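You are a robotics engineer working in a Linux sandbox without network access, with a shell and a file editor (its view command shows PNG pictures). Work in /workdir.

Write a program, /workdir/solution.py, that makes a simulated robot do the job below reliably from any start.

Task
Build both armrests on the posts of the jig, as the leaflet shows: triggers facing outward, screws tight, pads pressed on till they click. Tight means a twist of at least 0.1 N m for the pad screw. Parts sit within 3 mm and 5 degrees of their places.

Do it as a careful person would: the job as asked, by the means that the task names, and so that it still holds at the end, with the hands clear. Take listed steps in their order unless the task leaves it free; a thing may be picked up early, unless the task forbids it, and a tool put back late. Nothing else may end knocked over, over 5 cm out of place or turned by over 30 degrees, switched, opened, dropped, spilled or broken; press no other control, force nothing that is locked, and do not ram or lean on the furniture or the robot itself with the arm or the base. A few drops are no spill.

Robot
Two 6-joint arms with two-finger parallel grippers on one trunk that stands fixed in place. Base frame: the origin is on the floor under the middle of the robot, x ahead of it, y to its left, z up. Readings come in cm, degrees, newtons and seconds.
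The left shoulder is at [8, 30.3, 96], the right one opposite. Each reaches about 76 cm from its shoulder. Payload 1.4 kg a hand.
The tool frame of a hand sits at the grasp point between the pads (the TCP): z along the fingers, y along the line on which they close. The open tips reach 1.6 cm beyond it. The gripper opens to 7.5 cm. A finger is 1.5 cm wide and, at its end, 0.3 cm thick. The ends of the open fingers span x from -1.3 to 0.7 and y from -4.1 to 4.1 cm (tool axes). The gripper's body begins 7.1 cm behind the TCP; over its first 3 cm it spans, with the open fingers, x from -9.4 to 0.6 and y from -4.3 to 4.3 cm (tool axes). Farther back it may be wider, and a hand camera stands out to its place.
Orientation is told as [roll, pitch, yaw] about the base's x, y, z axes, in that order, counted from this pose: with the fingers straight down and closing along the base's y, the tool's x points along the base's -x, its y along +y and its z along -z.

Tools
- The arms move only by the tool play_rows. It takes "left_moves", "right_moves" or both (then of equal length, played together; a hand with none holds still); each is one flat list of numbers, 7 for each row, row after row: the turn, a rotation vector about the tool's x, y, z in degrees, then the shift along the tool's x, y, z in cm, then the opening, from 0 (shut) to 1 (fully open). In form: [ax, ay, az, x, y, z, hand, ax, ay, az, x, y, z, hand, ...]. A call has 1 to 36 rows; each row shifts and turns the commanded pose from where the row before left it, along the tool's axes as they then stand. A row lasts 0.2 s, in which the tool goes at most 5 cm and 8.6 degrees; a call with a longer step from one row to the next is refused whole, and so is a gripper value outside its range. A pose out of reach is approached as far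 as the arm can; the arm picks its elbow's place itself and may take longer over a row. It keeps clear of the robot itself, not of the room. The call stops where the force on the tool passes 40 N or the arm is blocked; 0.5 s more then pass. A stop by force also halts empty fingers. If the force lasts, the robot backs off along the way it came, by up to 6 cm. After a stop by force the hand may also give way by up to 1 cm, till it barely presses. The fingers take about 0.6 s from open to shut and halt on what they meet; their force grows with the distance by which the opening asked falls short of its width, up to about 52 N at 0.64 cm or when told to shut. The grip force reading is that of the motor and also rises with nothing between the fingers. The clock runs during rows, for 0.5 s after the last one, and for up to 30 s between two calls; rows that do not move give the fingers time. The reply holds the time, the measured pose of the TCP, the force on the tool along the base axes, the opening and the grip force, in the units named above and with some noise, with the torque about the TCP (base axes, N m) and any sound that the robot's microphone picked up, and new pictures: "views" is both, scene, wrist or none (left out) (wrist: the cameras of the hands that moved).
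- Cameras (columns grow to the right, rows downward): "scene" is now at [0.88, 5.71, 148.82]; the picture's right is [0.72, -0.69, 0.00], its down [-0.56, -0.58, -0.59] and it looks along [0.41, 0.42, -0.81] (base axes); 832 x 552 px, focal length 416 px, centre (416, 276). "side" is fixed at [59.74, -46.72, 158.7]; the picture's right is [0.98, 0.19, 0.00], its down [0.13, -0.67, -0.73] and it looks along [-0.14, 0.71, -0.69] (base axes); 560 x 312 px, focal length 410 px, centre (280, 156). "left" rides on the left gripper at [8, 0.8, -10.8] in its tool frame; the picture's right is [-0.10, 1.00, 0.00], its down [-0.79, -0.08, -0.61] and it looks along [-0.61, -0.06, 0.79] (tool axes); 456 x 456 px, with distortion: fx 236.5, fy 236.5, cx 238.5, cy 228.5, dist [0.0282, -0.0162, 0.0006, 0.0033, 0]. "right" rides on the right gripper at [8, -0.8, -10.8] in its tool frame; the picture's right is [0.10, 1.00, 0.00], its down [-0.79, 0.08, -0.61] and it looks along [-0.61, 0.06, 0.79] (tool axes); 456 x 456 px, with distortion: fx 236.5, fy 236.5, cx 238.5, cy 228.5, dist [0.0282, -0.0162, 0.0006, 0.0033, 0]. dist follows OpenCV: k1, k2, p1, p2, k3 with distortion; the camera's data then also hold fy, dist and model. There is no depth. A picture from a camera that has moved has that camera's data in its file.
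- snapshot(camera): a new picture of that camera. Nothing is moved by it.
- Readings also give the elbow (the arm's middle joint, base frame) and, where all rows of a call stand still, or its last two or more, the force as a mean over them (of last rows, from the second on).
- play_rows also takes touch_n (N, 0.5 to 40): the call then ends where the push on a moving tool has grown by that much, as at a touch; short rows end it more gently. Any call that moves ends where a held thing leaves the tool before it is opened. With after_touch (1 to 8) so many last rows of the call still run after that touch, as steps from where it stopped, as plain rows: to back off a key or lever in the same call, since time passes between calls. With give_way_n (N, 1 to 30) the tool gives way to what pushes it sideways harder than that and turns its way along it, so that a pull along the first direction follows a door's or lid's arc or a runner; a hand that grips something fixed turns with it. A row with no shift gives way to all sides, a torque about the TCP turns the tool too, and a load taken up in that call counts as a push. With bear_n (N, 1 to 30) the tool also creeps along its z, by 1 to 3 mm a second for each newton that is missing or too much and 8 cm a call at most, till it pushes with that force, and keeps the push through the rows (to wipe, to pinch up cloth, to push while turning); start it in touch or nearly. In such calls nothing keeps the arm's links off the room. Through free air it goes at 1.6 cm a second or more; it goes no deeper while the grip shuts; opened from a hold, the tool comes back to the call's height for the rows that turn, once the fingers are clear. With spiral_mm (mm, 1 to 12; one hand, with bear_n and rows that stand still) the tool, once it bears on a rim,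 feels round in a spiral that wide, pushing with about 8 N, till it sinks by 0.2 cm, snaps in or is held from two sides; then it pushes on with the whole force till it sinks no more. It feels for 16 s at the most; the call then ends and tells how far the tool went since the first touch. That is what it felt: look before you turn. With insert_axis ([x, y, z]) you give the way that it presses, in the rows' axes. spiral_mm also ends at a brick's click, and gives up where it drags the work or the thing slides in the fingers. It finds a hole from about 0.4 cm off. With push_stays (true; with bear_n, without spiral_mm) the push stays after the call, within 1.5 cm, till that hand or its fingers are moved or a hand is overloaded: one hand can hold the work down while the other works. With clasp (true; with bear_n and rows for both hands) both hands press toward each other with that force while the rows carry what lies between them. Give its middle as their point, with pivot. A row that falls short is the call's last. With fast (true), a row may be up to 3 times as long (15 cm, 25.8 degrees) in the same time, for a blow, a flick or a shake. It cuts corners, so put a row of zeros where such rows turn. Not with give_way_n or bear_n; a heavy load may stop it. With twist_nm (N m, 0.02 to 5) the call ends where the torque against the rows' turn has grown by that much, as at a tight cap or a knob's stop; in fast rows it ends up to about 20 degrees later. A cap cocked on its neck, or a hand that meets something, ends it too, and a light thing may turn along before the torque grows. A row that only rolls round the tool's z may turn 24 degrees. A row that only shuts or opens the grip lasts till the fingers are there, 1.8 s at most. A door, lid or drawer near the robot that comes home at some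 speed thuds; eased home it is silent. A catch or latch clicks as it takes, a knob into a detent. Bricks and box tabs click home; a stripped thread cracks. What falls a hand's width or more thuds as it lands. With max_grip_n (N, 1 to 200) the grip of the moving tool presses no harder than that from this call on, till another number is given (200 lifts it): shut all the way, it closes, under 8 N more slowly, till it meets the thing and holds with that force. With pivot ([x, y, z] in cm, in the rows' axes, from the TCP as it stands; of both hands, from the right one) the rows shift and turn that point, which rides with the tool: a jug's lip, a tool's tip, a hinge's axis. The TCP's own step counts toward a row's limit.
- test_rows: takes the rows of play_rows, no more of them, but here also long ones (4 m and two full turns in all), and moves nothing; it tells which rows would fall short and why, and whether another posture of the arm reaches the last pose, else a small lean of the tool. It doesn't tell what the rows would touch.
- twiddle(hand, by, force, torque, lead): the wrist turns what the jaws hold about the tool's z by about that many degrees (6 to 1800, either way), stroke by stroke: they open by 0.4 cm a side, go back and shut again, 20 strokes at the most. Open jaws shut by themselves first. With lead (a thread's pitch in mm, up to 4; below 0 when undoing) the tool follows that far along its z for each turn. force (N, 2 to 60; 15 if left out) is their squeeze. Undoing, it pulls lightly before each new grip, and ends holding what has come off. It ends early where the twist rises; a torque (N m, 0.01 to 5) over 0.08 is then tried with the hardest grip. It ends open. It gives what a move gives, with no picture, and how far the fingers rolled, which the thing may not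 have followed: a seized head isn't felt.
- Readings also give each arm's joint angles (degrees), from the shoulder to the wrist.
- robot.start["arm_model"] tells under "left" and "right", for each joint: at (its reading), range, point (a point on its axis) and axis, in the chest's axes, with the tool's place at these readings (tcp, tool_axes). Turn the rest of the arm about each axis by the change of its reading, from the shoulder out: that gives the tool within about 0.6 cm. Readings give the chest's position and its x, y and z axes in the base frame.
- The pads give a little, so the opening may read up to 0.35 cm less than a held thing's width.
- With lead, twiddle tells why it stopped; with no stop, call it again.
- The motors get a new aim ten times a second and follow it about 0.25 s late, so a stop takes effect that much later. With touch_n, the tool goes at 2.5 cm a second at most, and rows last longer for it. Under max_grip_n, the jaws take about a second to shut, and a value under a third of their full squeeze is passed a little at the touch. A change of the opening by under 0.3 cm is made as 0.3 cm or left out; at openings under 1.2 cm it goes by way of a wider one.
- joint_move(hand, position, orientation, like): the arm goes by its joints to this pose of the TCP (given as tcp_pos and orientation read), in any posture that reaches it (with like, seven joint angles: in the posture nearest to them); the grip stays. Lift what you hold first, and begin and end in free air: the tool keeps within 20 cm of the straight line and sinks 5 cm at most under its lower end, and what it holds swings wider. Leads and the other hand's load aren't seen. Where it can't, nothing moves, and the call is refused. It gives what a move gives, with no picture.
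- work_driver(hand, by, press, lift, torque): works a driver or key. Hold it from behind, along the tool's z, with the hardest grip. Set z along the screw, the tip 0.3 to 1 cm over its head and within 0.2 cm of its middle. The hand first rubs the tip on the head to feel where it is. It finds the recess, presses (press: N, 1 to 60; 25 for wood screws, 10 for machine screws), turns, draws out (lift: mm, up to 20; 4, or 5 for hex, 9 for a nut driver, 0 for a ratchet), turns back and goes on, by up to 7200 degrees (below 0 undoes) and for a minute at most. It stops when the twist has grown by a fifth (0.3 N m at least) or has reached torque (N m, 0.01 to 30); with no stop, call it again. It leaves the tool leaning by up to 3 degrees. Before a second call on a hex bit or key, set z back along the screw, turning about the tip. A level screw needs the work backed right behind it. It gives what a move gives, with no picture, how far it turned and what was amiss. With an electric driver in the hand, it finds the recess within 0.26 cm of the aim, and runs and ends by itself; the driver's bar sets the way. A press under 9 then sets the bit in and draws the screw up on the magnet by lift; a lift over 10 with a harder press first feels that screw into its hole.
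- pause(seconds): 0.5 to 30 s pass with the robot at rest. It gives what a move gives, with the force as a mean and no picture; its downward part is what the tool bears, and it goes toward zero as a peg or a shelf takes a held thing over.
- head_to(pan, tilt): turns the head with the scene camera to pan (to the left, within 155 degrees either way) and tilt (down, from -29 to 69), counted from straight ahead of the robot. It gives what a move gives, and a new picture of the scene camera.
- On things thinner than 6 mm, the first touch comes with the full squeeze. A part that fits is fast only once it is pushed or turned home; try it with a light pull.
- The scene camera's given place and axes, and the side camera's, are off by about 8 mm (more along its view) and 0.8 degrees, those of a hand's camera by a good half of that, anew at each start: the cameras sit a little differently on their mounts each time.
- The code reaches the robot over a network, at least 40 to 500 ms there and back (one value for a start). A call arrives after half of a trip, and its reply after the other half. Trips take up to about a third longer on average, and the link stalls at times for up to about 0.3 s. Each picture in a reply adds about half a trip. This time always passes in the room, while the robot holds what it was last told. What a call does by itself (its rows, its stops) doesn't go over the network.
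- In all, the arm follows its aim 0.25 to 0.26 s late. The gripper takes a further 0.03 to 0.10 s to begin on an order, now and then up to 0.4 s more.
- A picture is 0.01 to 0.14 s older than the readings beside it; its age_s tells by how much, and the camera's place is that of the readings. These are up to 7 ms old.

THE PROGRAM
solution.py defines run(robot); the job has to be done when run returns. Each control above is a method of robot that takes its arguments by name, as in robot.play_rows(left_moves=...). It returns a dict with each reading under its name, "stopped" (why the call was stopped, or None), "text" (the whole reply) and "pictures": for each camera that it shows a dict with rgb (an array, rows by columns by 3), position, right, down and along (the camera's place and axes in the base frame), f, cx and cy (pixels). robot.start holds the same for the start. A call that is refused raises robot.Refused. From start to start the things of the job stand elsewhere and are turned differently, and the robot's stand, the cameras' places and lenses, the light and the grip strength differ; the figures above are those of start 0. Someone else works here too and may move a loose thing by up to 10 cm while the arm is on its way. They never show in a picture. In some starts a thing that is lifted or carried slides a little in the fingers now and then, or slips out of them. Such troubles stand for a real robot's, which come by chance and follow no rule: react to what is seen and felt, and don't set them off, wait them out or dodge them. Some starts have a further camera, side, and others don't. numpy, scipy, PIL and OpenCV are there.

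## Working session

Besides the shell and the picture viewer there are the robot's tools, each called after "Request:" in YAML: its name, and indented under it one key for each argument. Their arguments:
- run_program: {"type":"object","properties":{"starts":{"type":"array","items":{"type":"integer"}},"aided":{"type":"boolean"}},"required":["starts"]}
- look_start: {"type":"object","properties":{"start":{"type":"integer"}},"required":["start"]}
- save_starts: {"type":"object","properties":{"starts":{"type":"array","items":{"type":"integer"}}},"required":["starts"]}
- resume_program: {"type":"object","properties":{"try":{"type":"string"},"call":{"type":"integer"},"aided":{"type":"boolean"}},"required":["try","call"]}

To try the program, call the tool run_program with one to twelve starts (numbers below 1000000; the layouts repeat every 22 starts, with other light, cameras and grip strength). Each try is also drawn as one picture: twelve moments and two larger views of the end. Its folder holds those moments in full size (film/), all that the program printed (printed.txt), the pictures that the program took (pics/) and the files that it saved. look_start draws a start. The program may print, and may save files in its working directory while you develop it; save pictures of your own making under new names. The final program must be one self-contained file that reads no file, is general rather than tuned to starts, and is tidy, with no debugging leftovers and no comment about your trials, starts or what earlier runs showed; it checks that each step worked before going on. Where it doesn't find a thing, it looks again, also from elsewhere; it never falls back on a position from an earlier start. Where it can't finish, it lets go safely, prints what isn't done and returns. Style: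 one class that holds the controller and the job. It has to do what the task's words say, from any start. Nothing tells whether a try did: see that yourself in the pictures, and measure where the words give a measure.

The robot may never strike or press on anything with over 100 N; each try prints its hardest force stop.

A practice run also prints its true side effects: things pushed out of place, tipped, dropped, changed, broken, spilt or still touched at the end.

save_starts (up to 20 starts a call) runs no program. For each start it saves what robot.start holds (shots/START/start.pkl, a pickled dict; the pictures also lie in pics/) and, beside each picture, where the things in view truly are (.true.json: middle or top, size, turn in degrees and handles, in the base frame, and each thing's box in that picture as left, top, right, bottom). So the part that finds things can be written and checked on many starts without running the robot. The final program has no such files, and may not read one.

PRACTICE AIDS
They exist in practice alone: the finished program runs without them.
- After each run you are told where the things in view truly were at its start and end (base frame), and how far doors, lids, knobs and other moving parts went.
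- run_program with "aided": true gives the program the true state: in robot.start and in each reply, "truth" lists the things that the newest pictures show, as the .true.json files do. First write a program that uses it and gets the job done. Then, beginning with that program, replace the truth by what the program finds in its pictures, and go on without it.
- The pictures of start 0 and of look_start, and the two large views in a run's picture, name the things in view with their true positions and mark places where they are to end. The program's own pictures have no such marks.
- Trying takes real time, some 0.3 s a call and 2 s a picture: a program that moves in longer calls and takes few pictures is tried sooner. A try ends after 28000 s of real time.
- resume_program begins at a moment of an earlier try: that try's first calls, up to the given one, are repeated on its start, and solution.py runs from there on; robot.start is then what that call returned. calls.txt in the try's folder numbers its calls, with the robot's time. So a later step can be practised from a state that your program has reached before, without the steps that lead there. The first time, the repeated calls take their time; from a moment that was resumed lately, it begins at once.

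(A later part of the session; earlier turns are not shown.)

View /workdir/v/a.png

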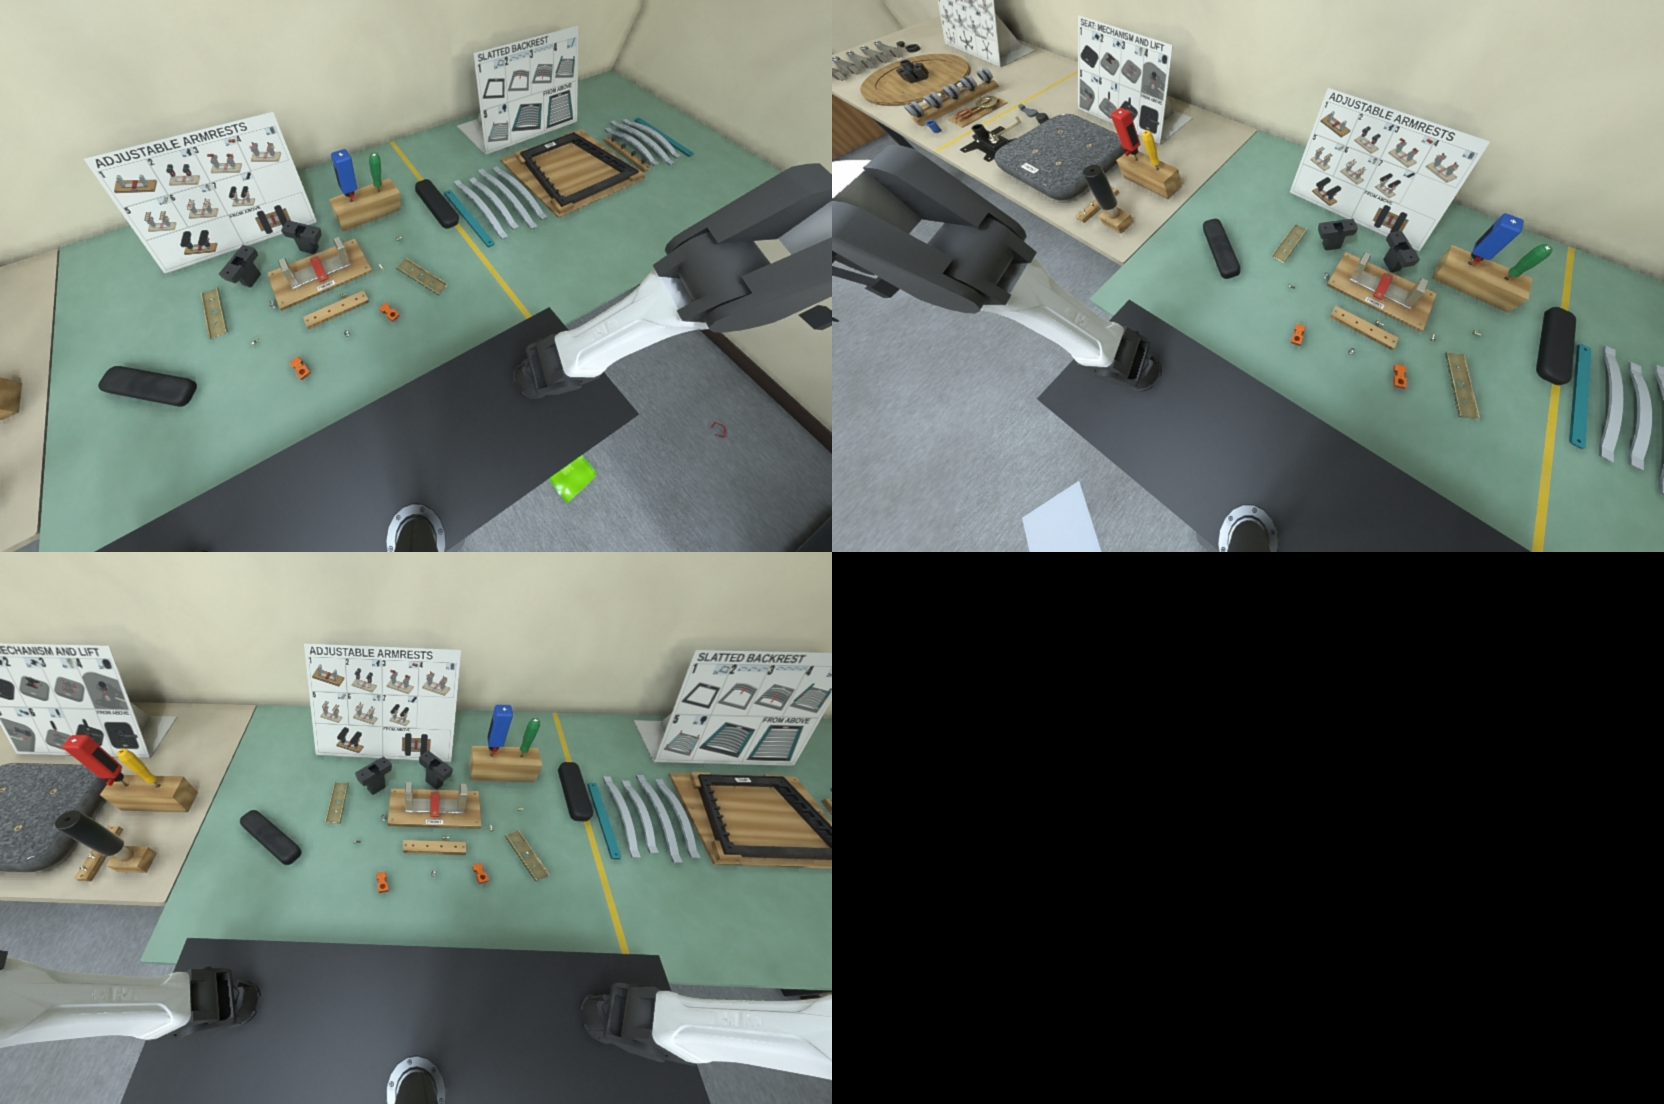

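```bash
cd /workdir; python - <<'E'
import re
p='src/b2_models.py';s=open(p).read()
s=s.replace("""    'plate': [piece(prism(-2, 2, -7, 7, 0, 0.15)), piece(prism(-2, -1.85, -7, 7, 0, 1.1)), piece(prism(1.85, 2, -7, 7, 0, 1.1)),
              piece(disc(0, 0, 0.15, 0.6)), piece(disc(0, 3.6, 0.15, 0.35)), piece(disc(0, -3.6, 0.15, 0.35))],""","""    'plate': [piece(prism(-1.98, 1.98, -7, 7, 0, 0.2)), piece(prism(-1.98, -1.78, -7, 7, 0, 1.08)), piece(prism(1.78, 1.98, -7, 7, 0, 1.08)),
              piece(disc(0, 0, 0.2, 0.72)), piece(disc(0, 3.6, 0.2, 0.41)), piece(disc(0, -3.6, 0.2, 0.41))],""")
s=s.replace("prism(-2.8, 2.8, -10, 10, 0, 2.8, 1.5, 0.8)","prism(-2.78, 2.78, -9.98, 9.98, -0.25, 2.69, 1.82, 0.62)")
open(p,'w').write(s)
p='src/b3_vision.py';s=open(p).read()
s=s.replace("""    return Record(rgb=rgb, image=2.5 * (rgb - grey) + 0.58 * grey, camera=camera, robot_parts=robot_parts,
""","""    tint = (rgb[..., 0] - rgb[..., 1]) / (rgb[..., 0] + rgb[..., 1] + 25)
    return Record(rgb=rgb, image=2.5 * (rgb - grey) + 0.58 * grey, tint=tint, camera=camera, robot_parts=robot_parts,
""")
s=s.replace('''def edge_profiles(view, uv, normals, reach):
    """Edge strength along each normal, in steps of half a pixel from -reach to reach."""''','''def edge_profiles(view, uv, normals, reach, shiny):
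    """Edge strength along each normal, in steps of half a pixel from -reach to reach. Shiny things go by their tint."""''')
s=s.replace('''cv2.remap(view.image, (lines''','''cv2.remap(view.tint if shiny else view.image, (lines''')
s=s.replace('''    return norm(colours[:, 2:] - colours[:, :-2]) / (colours.mean((1, 2))[:, None] + 30)''','''    change = colours[:, 2:] - colours[:, :-2]
    return 4 * abs(change) if shiny else norm(change) / (colours.mean((1, 2))[:, None] + 30)''')
s=s.replace("def find_edges(view, uv, normals, reach, slide):","def find_edges(view, uv, normals, reach, slide, shiny=False):")
s=s.replace("edge_profiles(view, uv, normals, reach + slide)","edge_profiles(view, uv, normals, reach + slide, shiny)")
s=s.replace("find_edges(view, uv, normals, reach, slide * (stage == 0)) if len(uv)","find_edges(view, uv, normals, reach, slide * (stage == 0), item.kind in SHINY) if len(uv)")
open(p,'w').write(s)
p='src/b2_models.py';s=open(p).read()
s=s.replace("MODELS = {","SHINY = ('spring', 'screw')\nMODELS = {")
open(p,'w').write(s)
s=open('shape.py').read().replace("find_edges(v,uv,nr,reach,0)","find_edges(v,uv,nr,reach,0,i.kind in SHINY)");open('shape.py','w').write(s)
E
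cat > t24.py <<'E'
from t18 import *
G,info=groups('spring',slide=6)
def make(p): return [piece(rod(0,0,p[2],p[1],p[0]))]
ok=[k for k in range(len(G)) if info[k][2][:,1].min()>.5];print(len(G),len(ok))
shape_fit('spring',make,[.55,1.85,0],[.3,.3,.001],[G[k] for k in ok],5)
report(G,info,'spring');print(info[0][1]);show(G,info,22,5,8,range(3,15),.9)
E
python t24.py
```

```text
36 33
spring 0 share 0.872 rms 0.436 [0.57 1.82 0.  ]
spring 4 share 0.906 rms 0.349 [0.59 1.8  0.  ]
   sd [0.   0.01 0.  ]
err mean [0.01 0.01 0.02 0.   0.87] sd [0.1  0.14 0.02 0.3  0.15] low shares [0.22 0.5  0.7  0.71 0.75 0.78 0.82 0.84]
{'name': 'trigger spring', 'centre': [41.4, 15.6, 74.9], 'size': [1.2, 1.2, 1.9], 'yaw': 41.0, 'tilt': 0, 'foot_top_z': [74.0, 75.9]}
```

View /workdir/v/a.png

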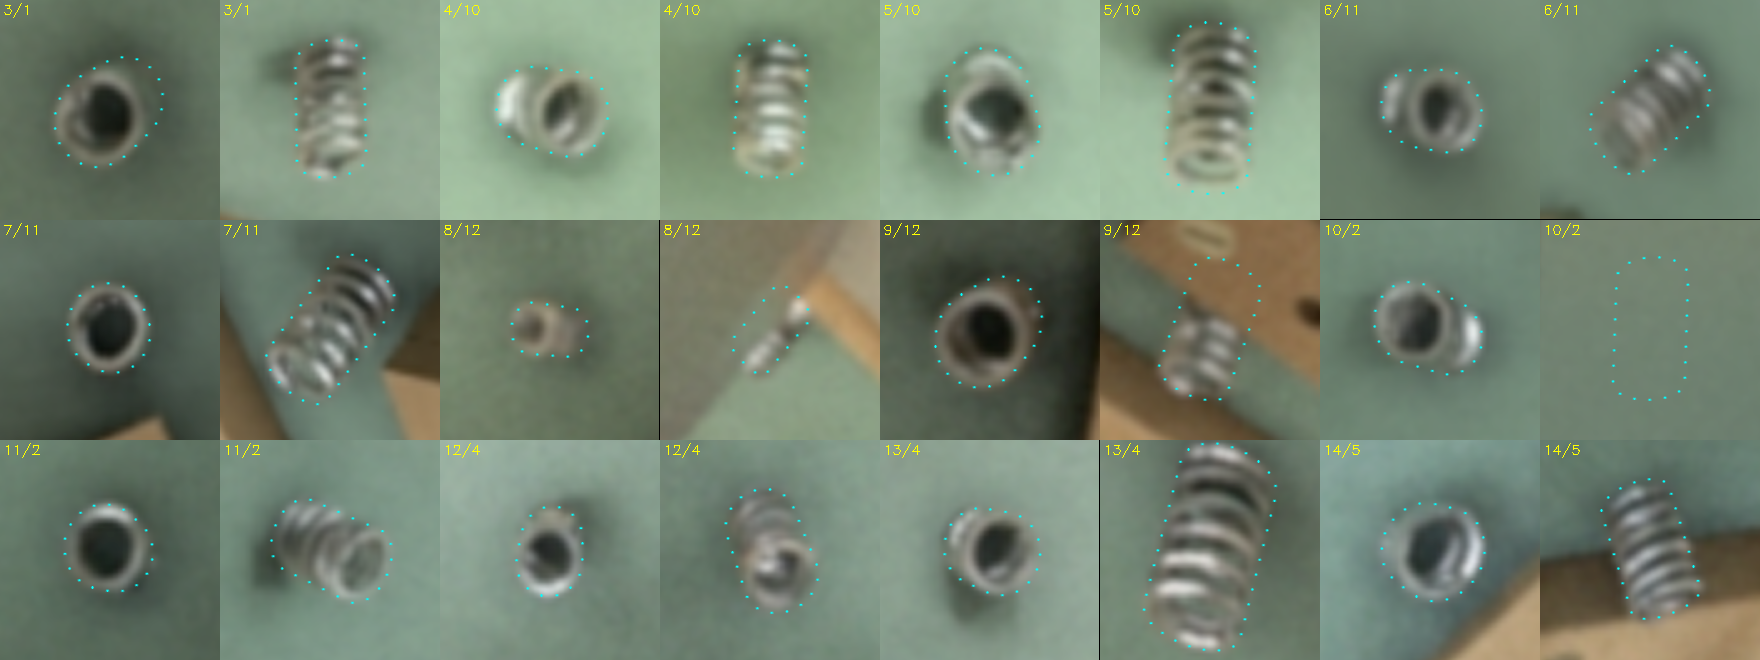

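```bash
cd /workdir; sed -i "s/'spring': \[piece(rod(0, 0, 0, 1.9, 0.6))\]/'spring': [piece(rod(0, 0, 0, 1.82, 0.59))]/" src/b2_models.py
cat > t25.py <<'E'
from t18 import *
G=[];info=[]
for n,R,t,V in closeups('screw'):
    if t['centre'][2]>74.45: print(n,t['centre'],t['tilt'],end=';');continue
    best=None
    for v in V: v.hand.sigma=[.1,.1,.1,.2,.2,.2];v.rgb=v.rgb.astype(np.uint8)
    for yaw in range(0,360,30):
        f=body('block',flat(*t['centre'][:2],yaw),sigma=[.6,.6,.05,.1,.1,30]);b=body('screw',shift(x=.45)@SCREW_LYING,f)
        for v in V: v.hand.step=np.zeros(6)
        r=fit([(V[0],b)],[b],(4,3,2,2),5)
        if best is None or r[0,1]>best[0]: best=r[0,1],b
    b=best[1];accept(b.parent);b.parent.sigma=[.6,.6,.05,.1,6,10]
    for v in V: v.hand.step=np.zeros(6)
    S=[(v,b) for v in V];r=fit(S,[b],(4,3,2),3);G.append((S,[b]));info.append((n,t,r))
def make(p): return [piece(rod(0,0,0,p[1],p[0]),disc(0,0,p[2],p[3])),piece(rod(0,0,p[4],p[4]+.15,p[6],p[5]),disc(0,0,0,p[5]))]
ok=[k for k in range(len(G)) if info[k][2][:,1].min()>.5];print(len(G),len(ok))
shape_fit('screw',make,[.55,.25,.38,.35,-1.42,.28,.2],[.3,.3,.3,.3,.3,.3,.1],[G[k] for k in ok],6)
print(np.median([np.degrees(np.arccos(world(G[k][1][0])[2,2])) for k in ok]),np.median([world(G[k][1][0])[2,3] for k in ok]),info[0][1])
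show(G,info,20,5.5,8,range(3,19),.9)
E
python t25.py
```

```text
11 [58.6, 17.6, 74.6] 66;12 [57.6, -34.8, 74.9] 180;7 [57.1, 17.9, 75.1] 115;13 [36.7, 25.9, 74.7] 78;14 [53.2, -26.9, 75.1] 43;15 [46.9, 23.7, 74.7] 78;63 39
screw 0 share 0.737 rms 0.457 [ 0.51  0.3   0.43  0.29 -1.4   0.26  0.16]
screw 5 share 0.824 rms 0.373 [ 0.46  0.37  0.49  0.18 -1.36  0.24  0.11]
   sd [0.   0.01 0.01 0.04 0.01 0.   0.02]
77.09522951469695 74.5442008947946 {'name': 'pad screw', 'centre': [47.1, 15.9, 74.4], 'size': [1.1, 1.1, 1.8], 'yaw': -155.0, 'tilt': 78, 'foot_top_z': [73.6, 75.3]}
```

View /workdir/v/a.png

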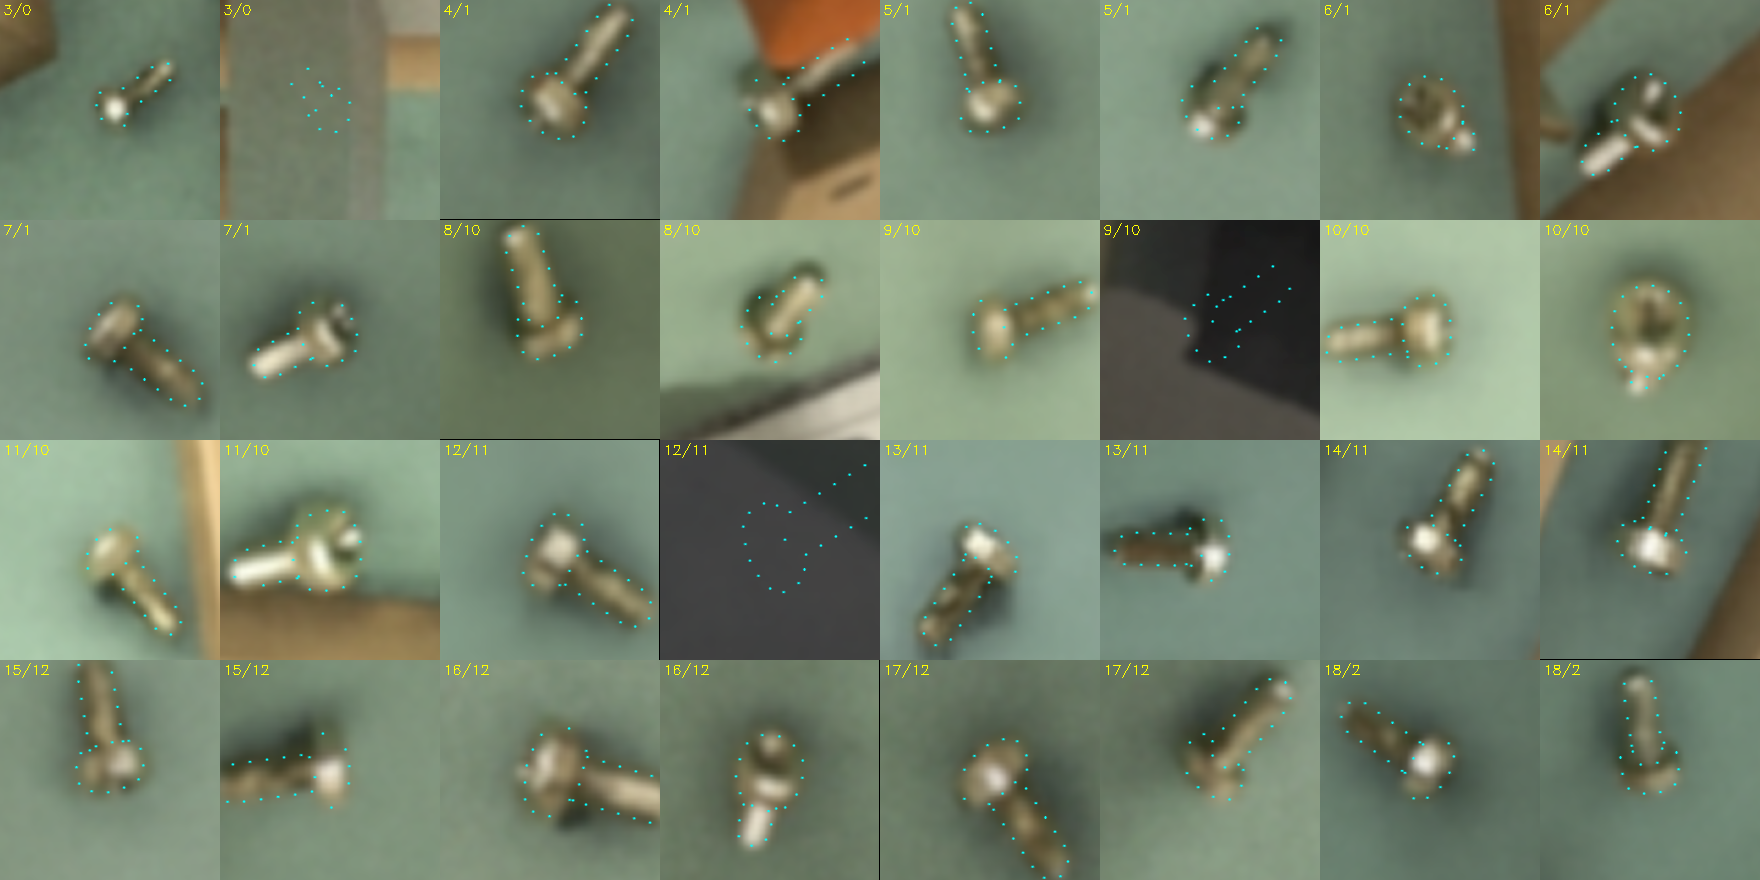

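```bash
cd /workdir; python - <<'E'
p='src/b2_models.py';s=open(p).read()
s=s.replace("""[piece(rod(0, 0, 0, 0.38, 0.55)), piece(rod(0, 0, -1.42, 0, 0.28))]""","""[piece(rod(0, 0, 0, 0.32, 0.47), disc(0, 0, 0.44, 0.2), outline='rim'),
              piece(rod(0, 0, -1.25, 0, 0.245), disc(0, 0, -1.4, 0.13), outline='rim')]""")
s=s.replace("[piece(prism(-2.1, 2.1, -2.1, 2.1, 9.7, 20.8, 0.4, 0.4)), piece(rod(0, 0, 7.4, 9.7, 1.3)), piece(rod(0, 0, 0, 7.4, 0.3))]","[piece(prism(-2.1, 2.1, -2.1, 2.1, 10.9, 22, 0.4, 0.4)), piece(rod(0, 0, 8.6, 10.9, 1.3)), piece(rod(0, 0, 0, 8.6, 0.3))]")
open(p,'w').write(s)
E
cat > t26.py <<'E'
from t18 import *
ims=[];lab=[]
for n,R,t,V in closeups('driver',[1,2,5,7,14,0]):
    J=R.jig.pose;print(n,t,apply(inv(J),t['centre']))
    b=body('driver',flat(*t['centre'][:2],t['yaw'],74.6));h=body('holder',flat(*t['centre'][:2],yaw_of(J)))
    for v in V: ims.append(overlay(v,[b,h],box=(40,0,440,330),sc=1.15,gam=.8));lab.append(n)
tile(ims,4,labels=lab)
print([t for t in R.L[5][2]['truth'] if 'hold' in t['name'] or 'block' in t['name'] or 'driver' in t['name']])
E
python t26.py | cut -c1-700
```

```text
1 {'name': 'electric cross screwdriver', 'centre': [70.0, -18.8, 89.9], 'size': [4.2, 4.2, 13.4], 'yaw': -90.0, 'tilt': 0, 'foot_top_z': [83.2, 96.6]} [ 14.3 -15.8  15.9]
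2 {'name': 'electric cross screwdriver', 'centre': [70.0, -18.7, 89.9], 'size': [4.2, 4.2, 13.4], 'yaw': -90.0, 'tilt': 0, 'foot_top_z': [83.2, 96.6]} [ 14.3 -15.7  15.9]
5 {'name': 'electric cross screwdriver', 'centre': [70.0, -18.8, 89.9], 'size': [4.2, 4.2, 13.4], 'yaw': -90.0, 'tilt': 0, 'foot_top_z': [83.2, 96.6]} [ 14.3 -15.8  15.9]
7 {'name': 'electric cross screwdriver', 'centre': [70.0, -23.8, 89.9], 'size': [4.2, 4.2, 13.4], 'yaw': -90.0, 'tilt': 0, 'foot_top_z': [83.2, 96.6]} [ 14.3 -15.8  15.9]
14 {'name': 'electric cross screwdriver', 'centre': [70.0, -13.8, 89.9], 'size': [4.2, 4.2, 13.4], 'yaw': -90.0, 'tilt': 0, 'foot_top_z': [83.2, 96.6]} [ 14.3 -15.8  15.9]
0 {'name': 'electric cross screwdriver', 'centre': [69.8, 36.2, 89.9], 'size': [4.2, 4.2, 13.4], 'yaw': -45.0, 'tilt': 0, 'foot_top_z': [83.2, 96.6]} [ 14.35 -15.77  15.9 ]
[{'name': 'cross screwdriver', 'centre': [-3.4, 88.9, 84.1], 'size': [3.2, 2.8, 19.0], 'yaw': -45.0, 'tilt': 1, 'foot_top_z': [74.6, 93.6]}, {'name': 'electric cross screwdriver', 'centre': [-9.4, 94.9, 89.9], 'size': [4.2, 4.2, 13.4], 'yaw': -45.0, 'tilt': 0, 'foot_top_z': [83.2, 96.6]}]
```

View /workdir/v/a.png

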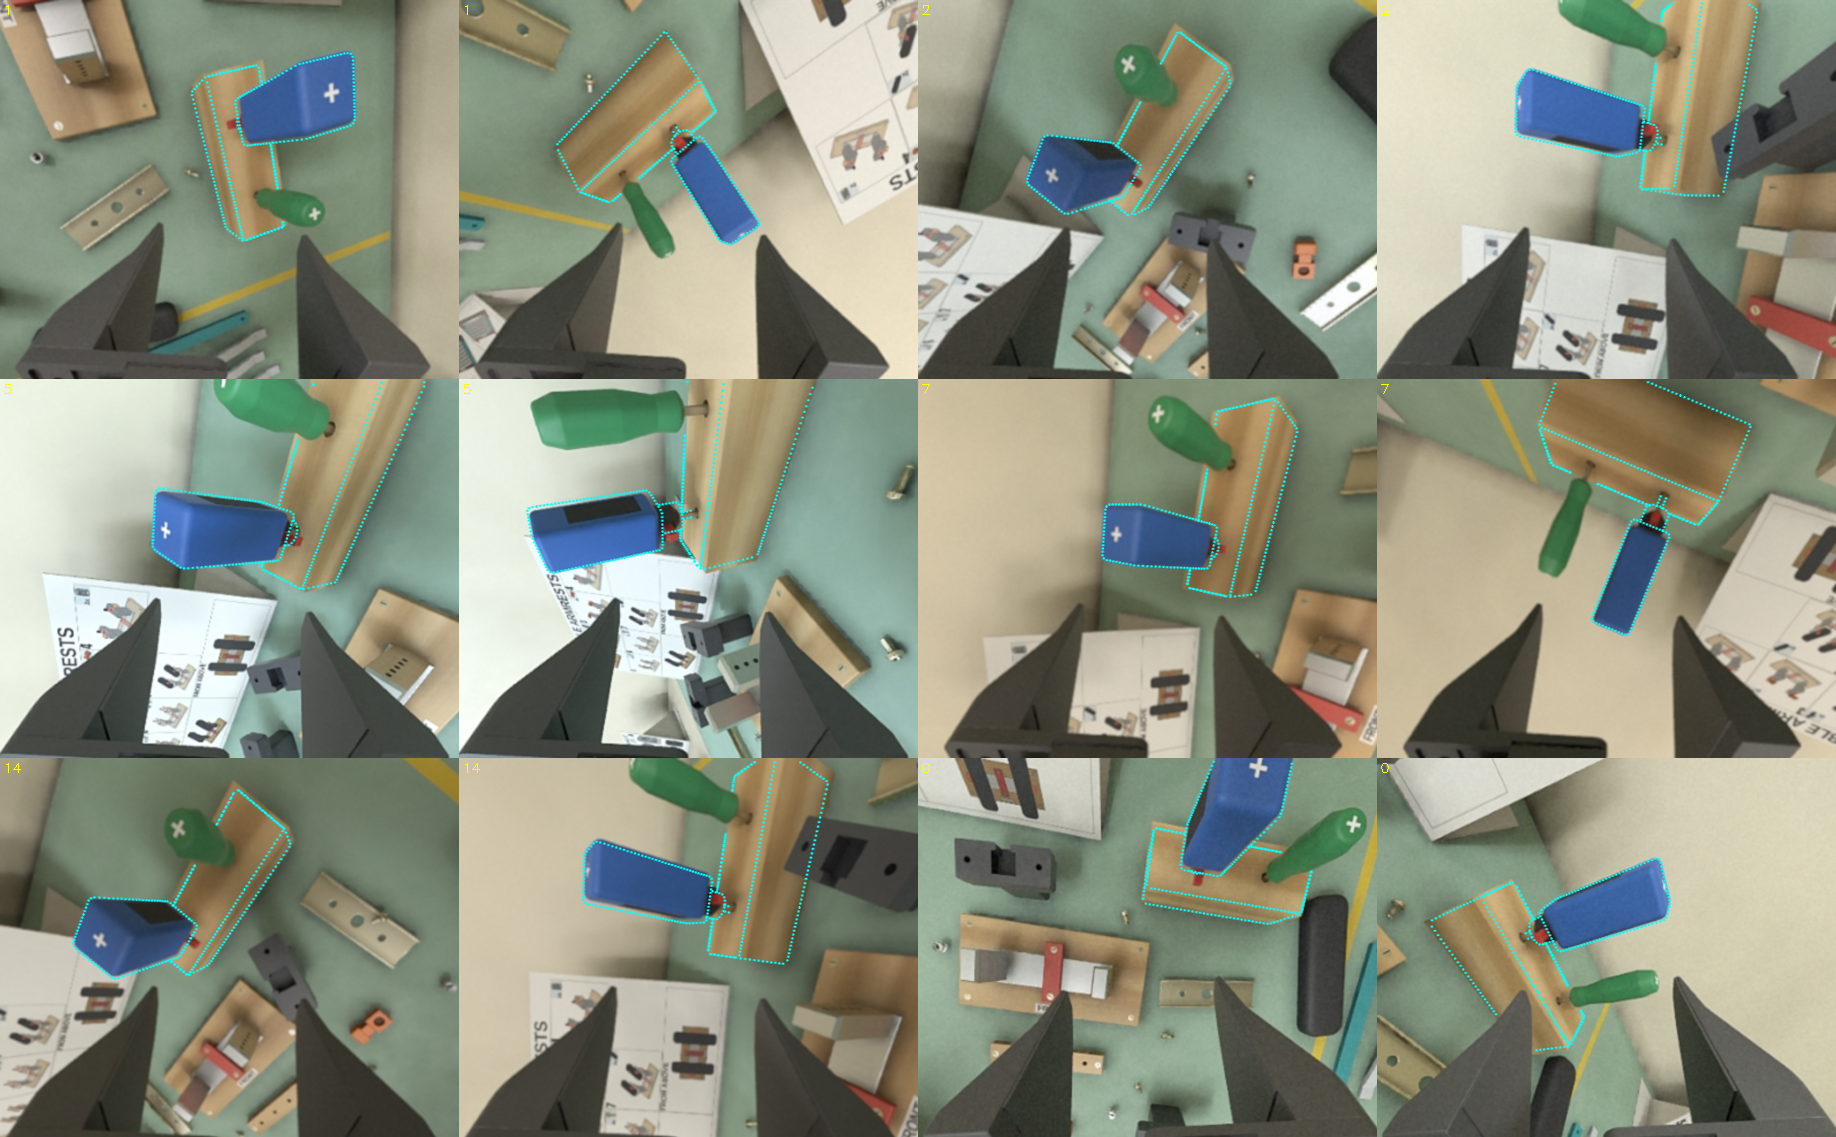

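```bash
cd /workdir; cat > t27.py <<'E'
from t18 import *
G=[];G2=[]
for n,R,t,V in closeups('driver'):
    J=R.jig.pose
    if norm(apply(inv(J),t['centre'])[:2]-[14.3,-15.8])>1: continue
    f=body('block',J@shift(14.3,-15.8),sigma=[.3,.3,.03,.1,.1,1]);b=body('driver',shift(z=.6),f);h=body('holder',np.eye(4),f)
    for v in V: v.hand.sigma=[.1,.1,.1,.2,.2,.2];v.rgb=v.rgb.astype(np.uint8)
    S=[(v,x) for v in V for x in (b,h)];r=fit(S,[b,h],(5,4,3),3);G.append((S,[b,h]))
def mk(p): return [piece(prism(-p[0],p[0],-p[1],p[1],p[2],p[3],p[4],p[5])),piece(rod(0,0,p[6],p[2],p[7],p[8]),outline=True),piece(rod(0,0,0,p[6],p[9]))]
def mh(p): return slab(p[0],p[1],p[2],p[3],0,p[4])+[piece(disc(0,0,p[4],p[5])),piece(rod(0,-8.5,7.5,19.6,1.5),outline=False)]
for k in range(2):
    p=shape_fit('driver',mk,[2.1,2.1,10.9,22,.4,.4,8.6,.8,1.3,.3],.3,G,4)
    q=shape_fit('holder',mh,[-3,3,-13.5,5,7.5,.45],.3,G,4)
print(np.mean([world(S[0][1])[:3,3]-S[0][1].parent.pose[:3,3] for S,o in G],0))
ims=[]
for S,o in G[:8]:
    for v,b in S[::2]: ims.append(overlay(v,o,box=around(v,apply(world(b),[0,0,9]),45),sc=3.3,gam=.6))
tile(ims,6)
E
python t27.py | cut -c1-700
```

```text
driver 0 share 0.56 rms 0.527 [ 2.1   2.05 10.91 21.97  0.44  0.44  8.57  0.78  1.31  0.3 ]
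driver 3 share 0.692 rms 0.409 [ 2.02  2.04 10.92 21.98  0.54  0.64  8.46  0.67  1.44  0.31]
   sd [0.01 0.   0.01 0.01 0.01 0.01 0.03 0.02 0.03 0.01]
holder 0 share 0.692 rms 0.416 [ -3.02   3.12 -13.53   5.07   7.43   0.42]
holder 3 share 0.718 rms 0.38 [ -3.1    3.37 -13.61   5.15   7.27   0.41]
   sd [0.01 0.01 0.01 0.01 0.01 0.03]
driver 0 share 0.596 rms 0.531 [ 2.02  2.05 10.86 21.99  0.43  0.49  8.6   0.8   1.3   0.31]
driver 3 share 0.728 rms 0.405 [ 2.    2.06 10.94 21.99  0.49  0.71  8.55  0.76  1.32  0.31]
   sd [0.01 0.   0.01 0.01 0.01 0.01 0.03 0.02 0.03 0.01]
holder 0 share 0.69 rms 0.429 [ -2.97   3.17 -13.53   5.06   7.44   0.4 ]
holder 3 share 0.733 rms 0.327 [ -3.     3.37 -13.57   5.14   7.33   0.39]
   sd [0.01 0.01 0.01 0.01 0.01 0.03]
[-0.07 -0.    0.62]
```

View /workdir/v/a.png

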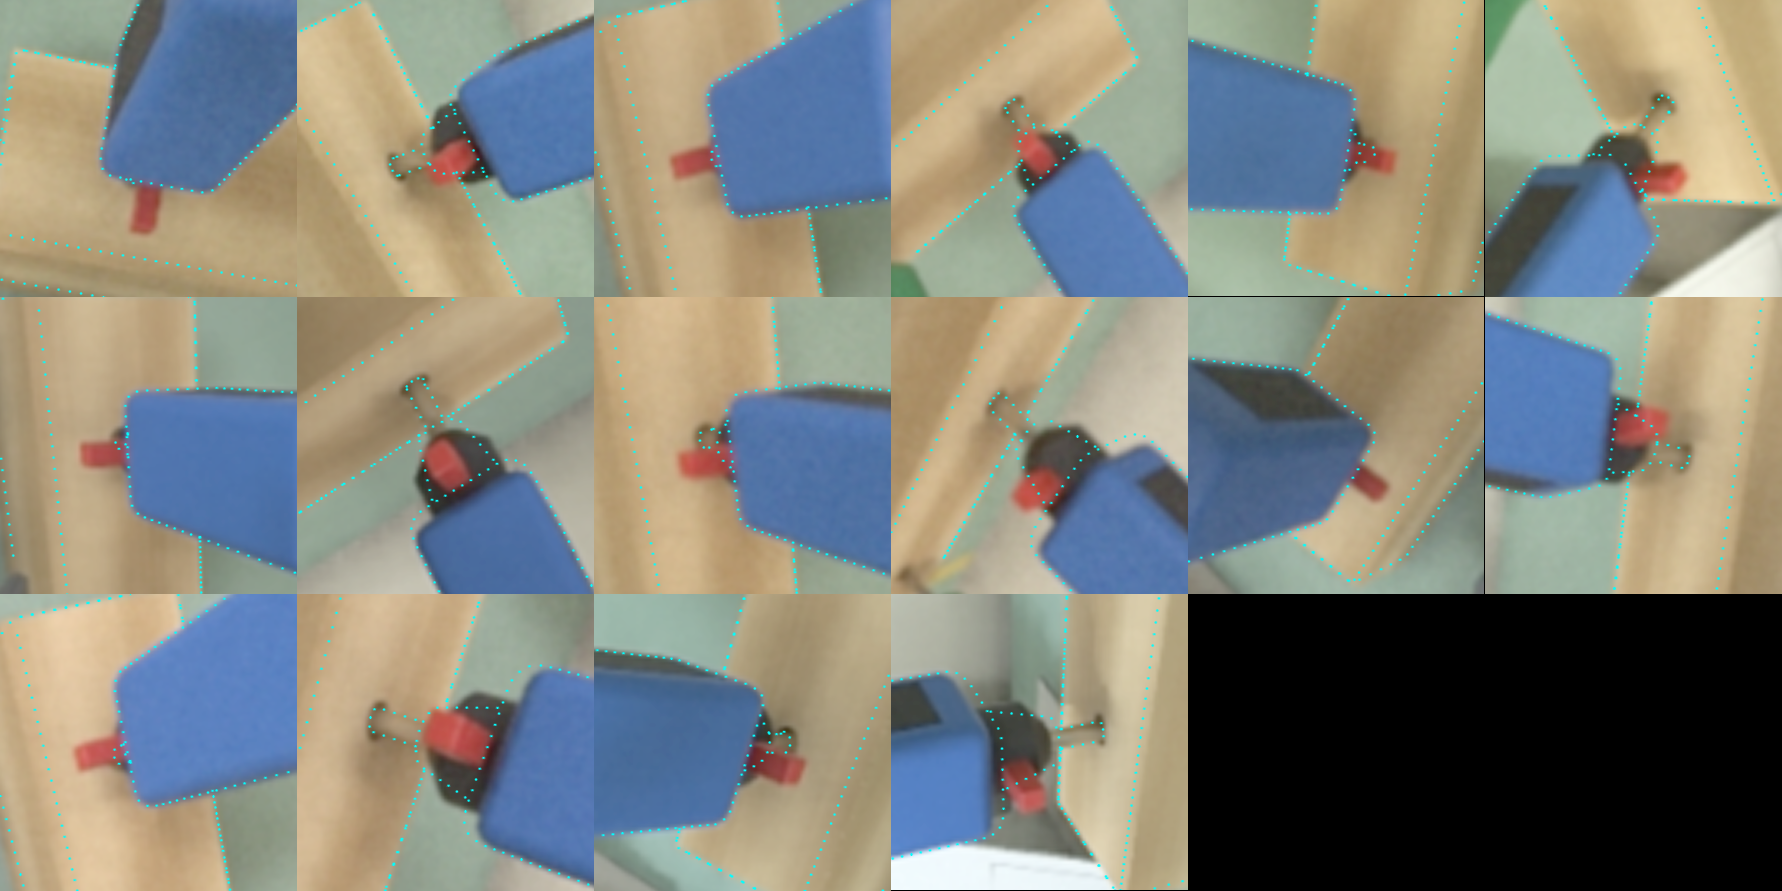

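```bash
cd /workdir; python - <<'E'
s=open('t27.py').read()
a=s.index('def mk');b=s.index('def mh')
s=s[:a]+"def mk(p): return [piece(prism(-p[0],p[0],-p[1],p[1],p[2],p[3],p[4],p[5])),piece(rod(0,0,p[6],p[14],p[7],p[8]),disc(0,0,p[2],p[8])),piece(rod(0,0,0,p[6],p[9])),piece(prism(p[10],-.5,-p[11],p[11],p[12],p[13]))]\n"+s[b:]
s=s.replace("[2.1,2.1,10.9,22,.4,.4,8.6,.8,1.3,.3],.3,G,4","p0,.3,G,5").replace("for k in range(2):","p0=[2.05,2.05,11.6,22,.5,.5,8.6,1,1.35,.3,-2.8,.4,9.9,10.9,9.3]\nfor k in range(2):").replace("    q=shape_fit","    p0=p;q=shape_fit").replace("[-3,3,-13.5,5,7.5,.45]","[-3,3.3,-13.55,5.1,7.35,.4]")
s=s.replace("G=[];G2=[]","MODELS['driver'][:2]=[piece(prism(-2.05,2.05,-2.05,2.05,11.6,22,.5,.5)),piece(rod(0,0,8.6,11.6,1.2))];G=[]")
open('t27.py','w').write(s)
E
python t27.py | cut -c1-700
```

```text
Traceback (most recent call last):
  File "/workdir/t27.py", line 13, in <module>
    p=shape_fit('driver',mk,p0,.3,G,5)
  File "/workdir/shape.py", line 17, in shape_fit
    off=np.cumsum([0]+[len(x) for x in P[0]]);P=np.array([np.vstack(x) for x in P])
                                                ~~~~~~~~^^^^^^^^^^^^^^^^^^^^^^^^^^^
ValueError: setting an array element with a sequence. The requested array has an inhomogeneous shape after 1 dimensions. The detected shape was (16,) + inhomogeneous part.
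```

View /workdir/v/a.png

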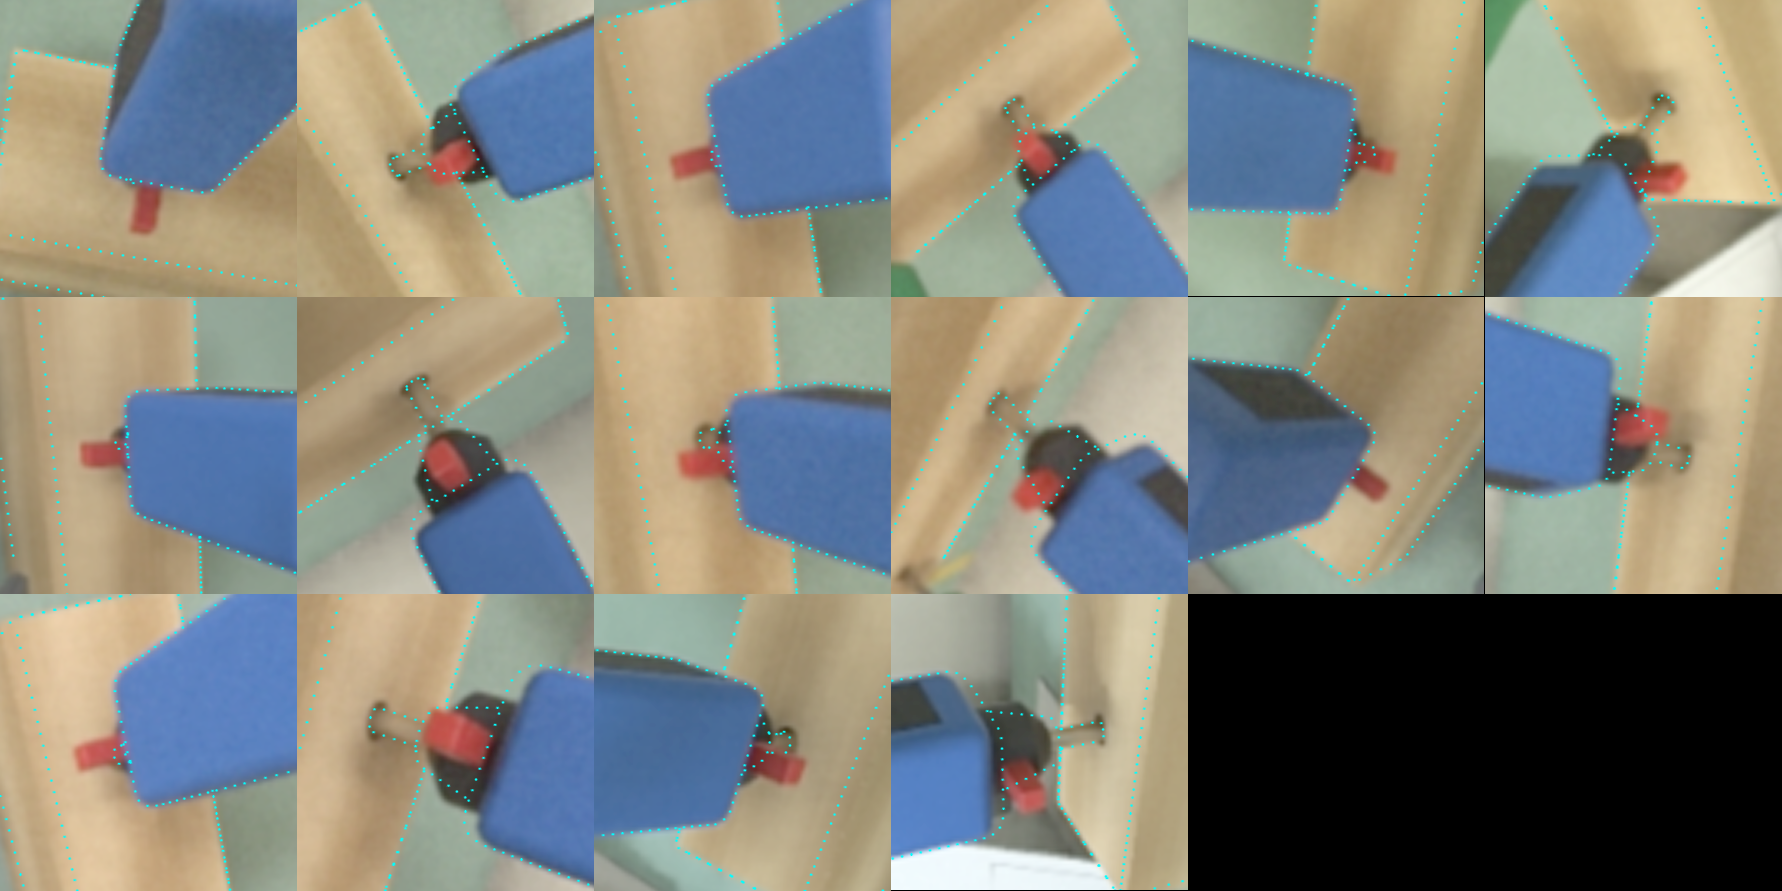

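```bash
cd /workdir; sed -i 's/p0=\[2.05,2.05,11.6,22,.5,.5/p0=[2.05,2.05,11.6,22,.53,.53/' t27.py; python t27.py | cut -c1-700
```

```text
driver 0 share 0.714 rms 0.428 [ 2.02  2.05 11.48 22.    0.55  0.59  8.55  0.98  1.37  0.3  -2.86  0.38  9.96 10.87  9.37]
driver 4 share 0.746 rms 0.394 [ 2.01  2.05 11.41 21.98  0.55  0.61  8.44  0.91  1.39  0.31 -2.91  0.37 10.   10.86  9.73]
   sd [0.01 0.   0.01 0.01 0.01 0.01 0.02 0.02 0.01 0.01 0.01 0.01 0.01 0.02 0.04]
holder 0 share 0.758 rms 0.371 [ -3.     3.43 -13.55   5.14   7.3    0.42]
holder 3 share 0.911 rms 0.323 [ -3.18   3.71 -13.66   5.2    7.07   0.33]
   sd [0.01 0.01 0.01 0.   0.   0.01]
driver 0 share 0.948 rms 0.281 [ 2.02  2.05 11.4  21.99  0.57  0.57  8.38  0.84  1.4   0.31 -2.92  0.37  9.95 10.78  9.73]
driver 4 share 0.952 rms 0.269 [ 2.03  2.05 11.4  21.99  0.58  0.56  8.22  0.62  1.41  0.32 -2.92  0.37  9.93 10.77  9.72]
   sd [0.01 0.   0.01 0.01 0.01 0.01 0.03 0.03 0.01 0.01 0.01 0.01 0.01 0.02 0.03]
holder 0 share 0.734 rms 0.397 [ -3.04   3.5  -13.6    5.16   7.27   0.42]
holder 3 share 0.956 rms 0.256 [ -3.24   3.7  -13.71   5.22   7.04   0.35]
   sd [0.01 0.01 0.01 0.   0.   0.01]
[-0.06 -0.    0.62]
```

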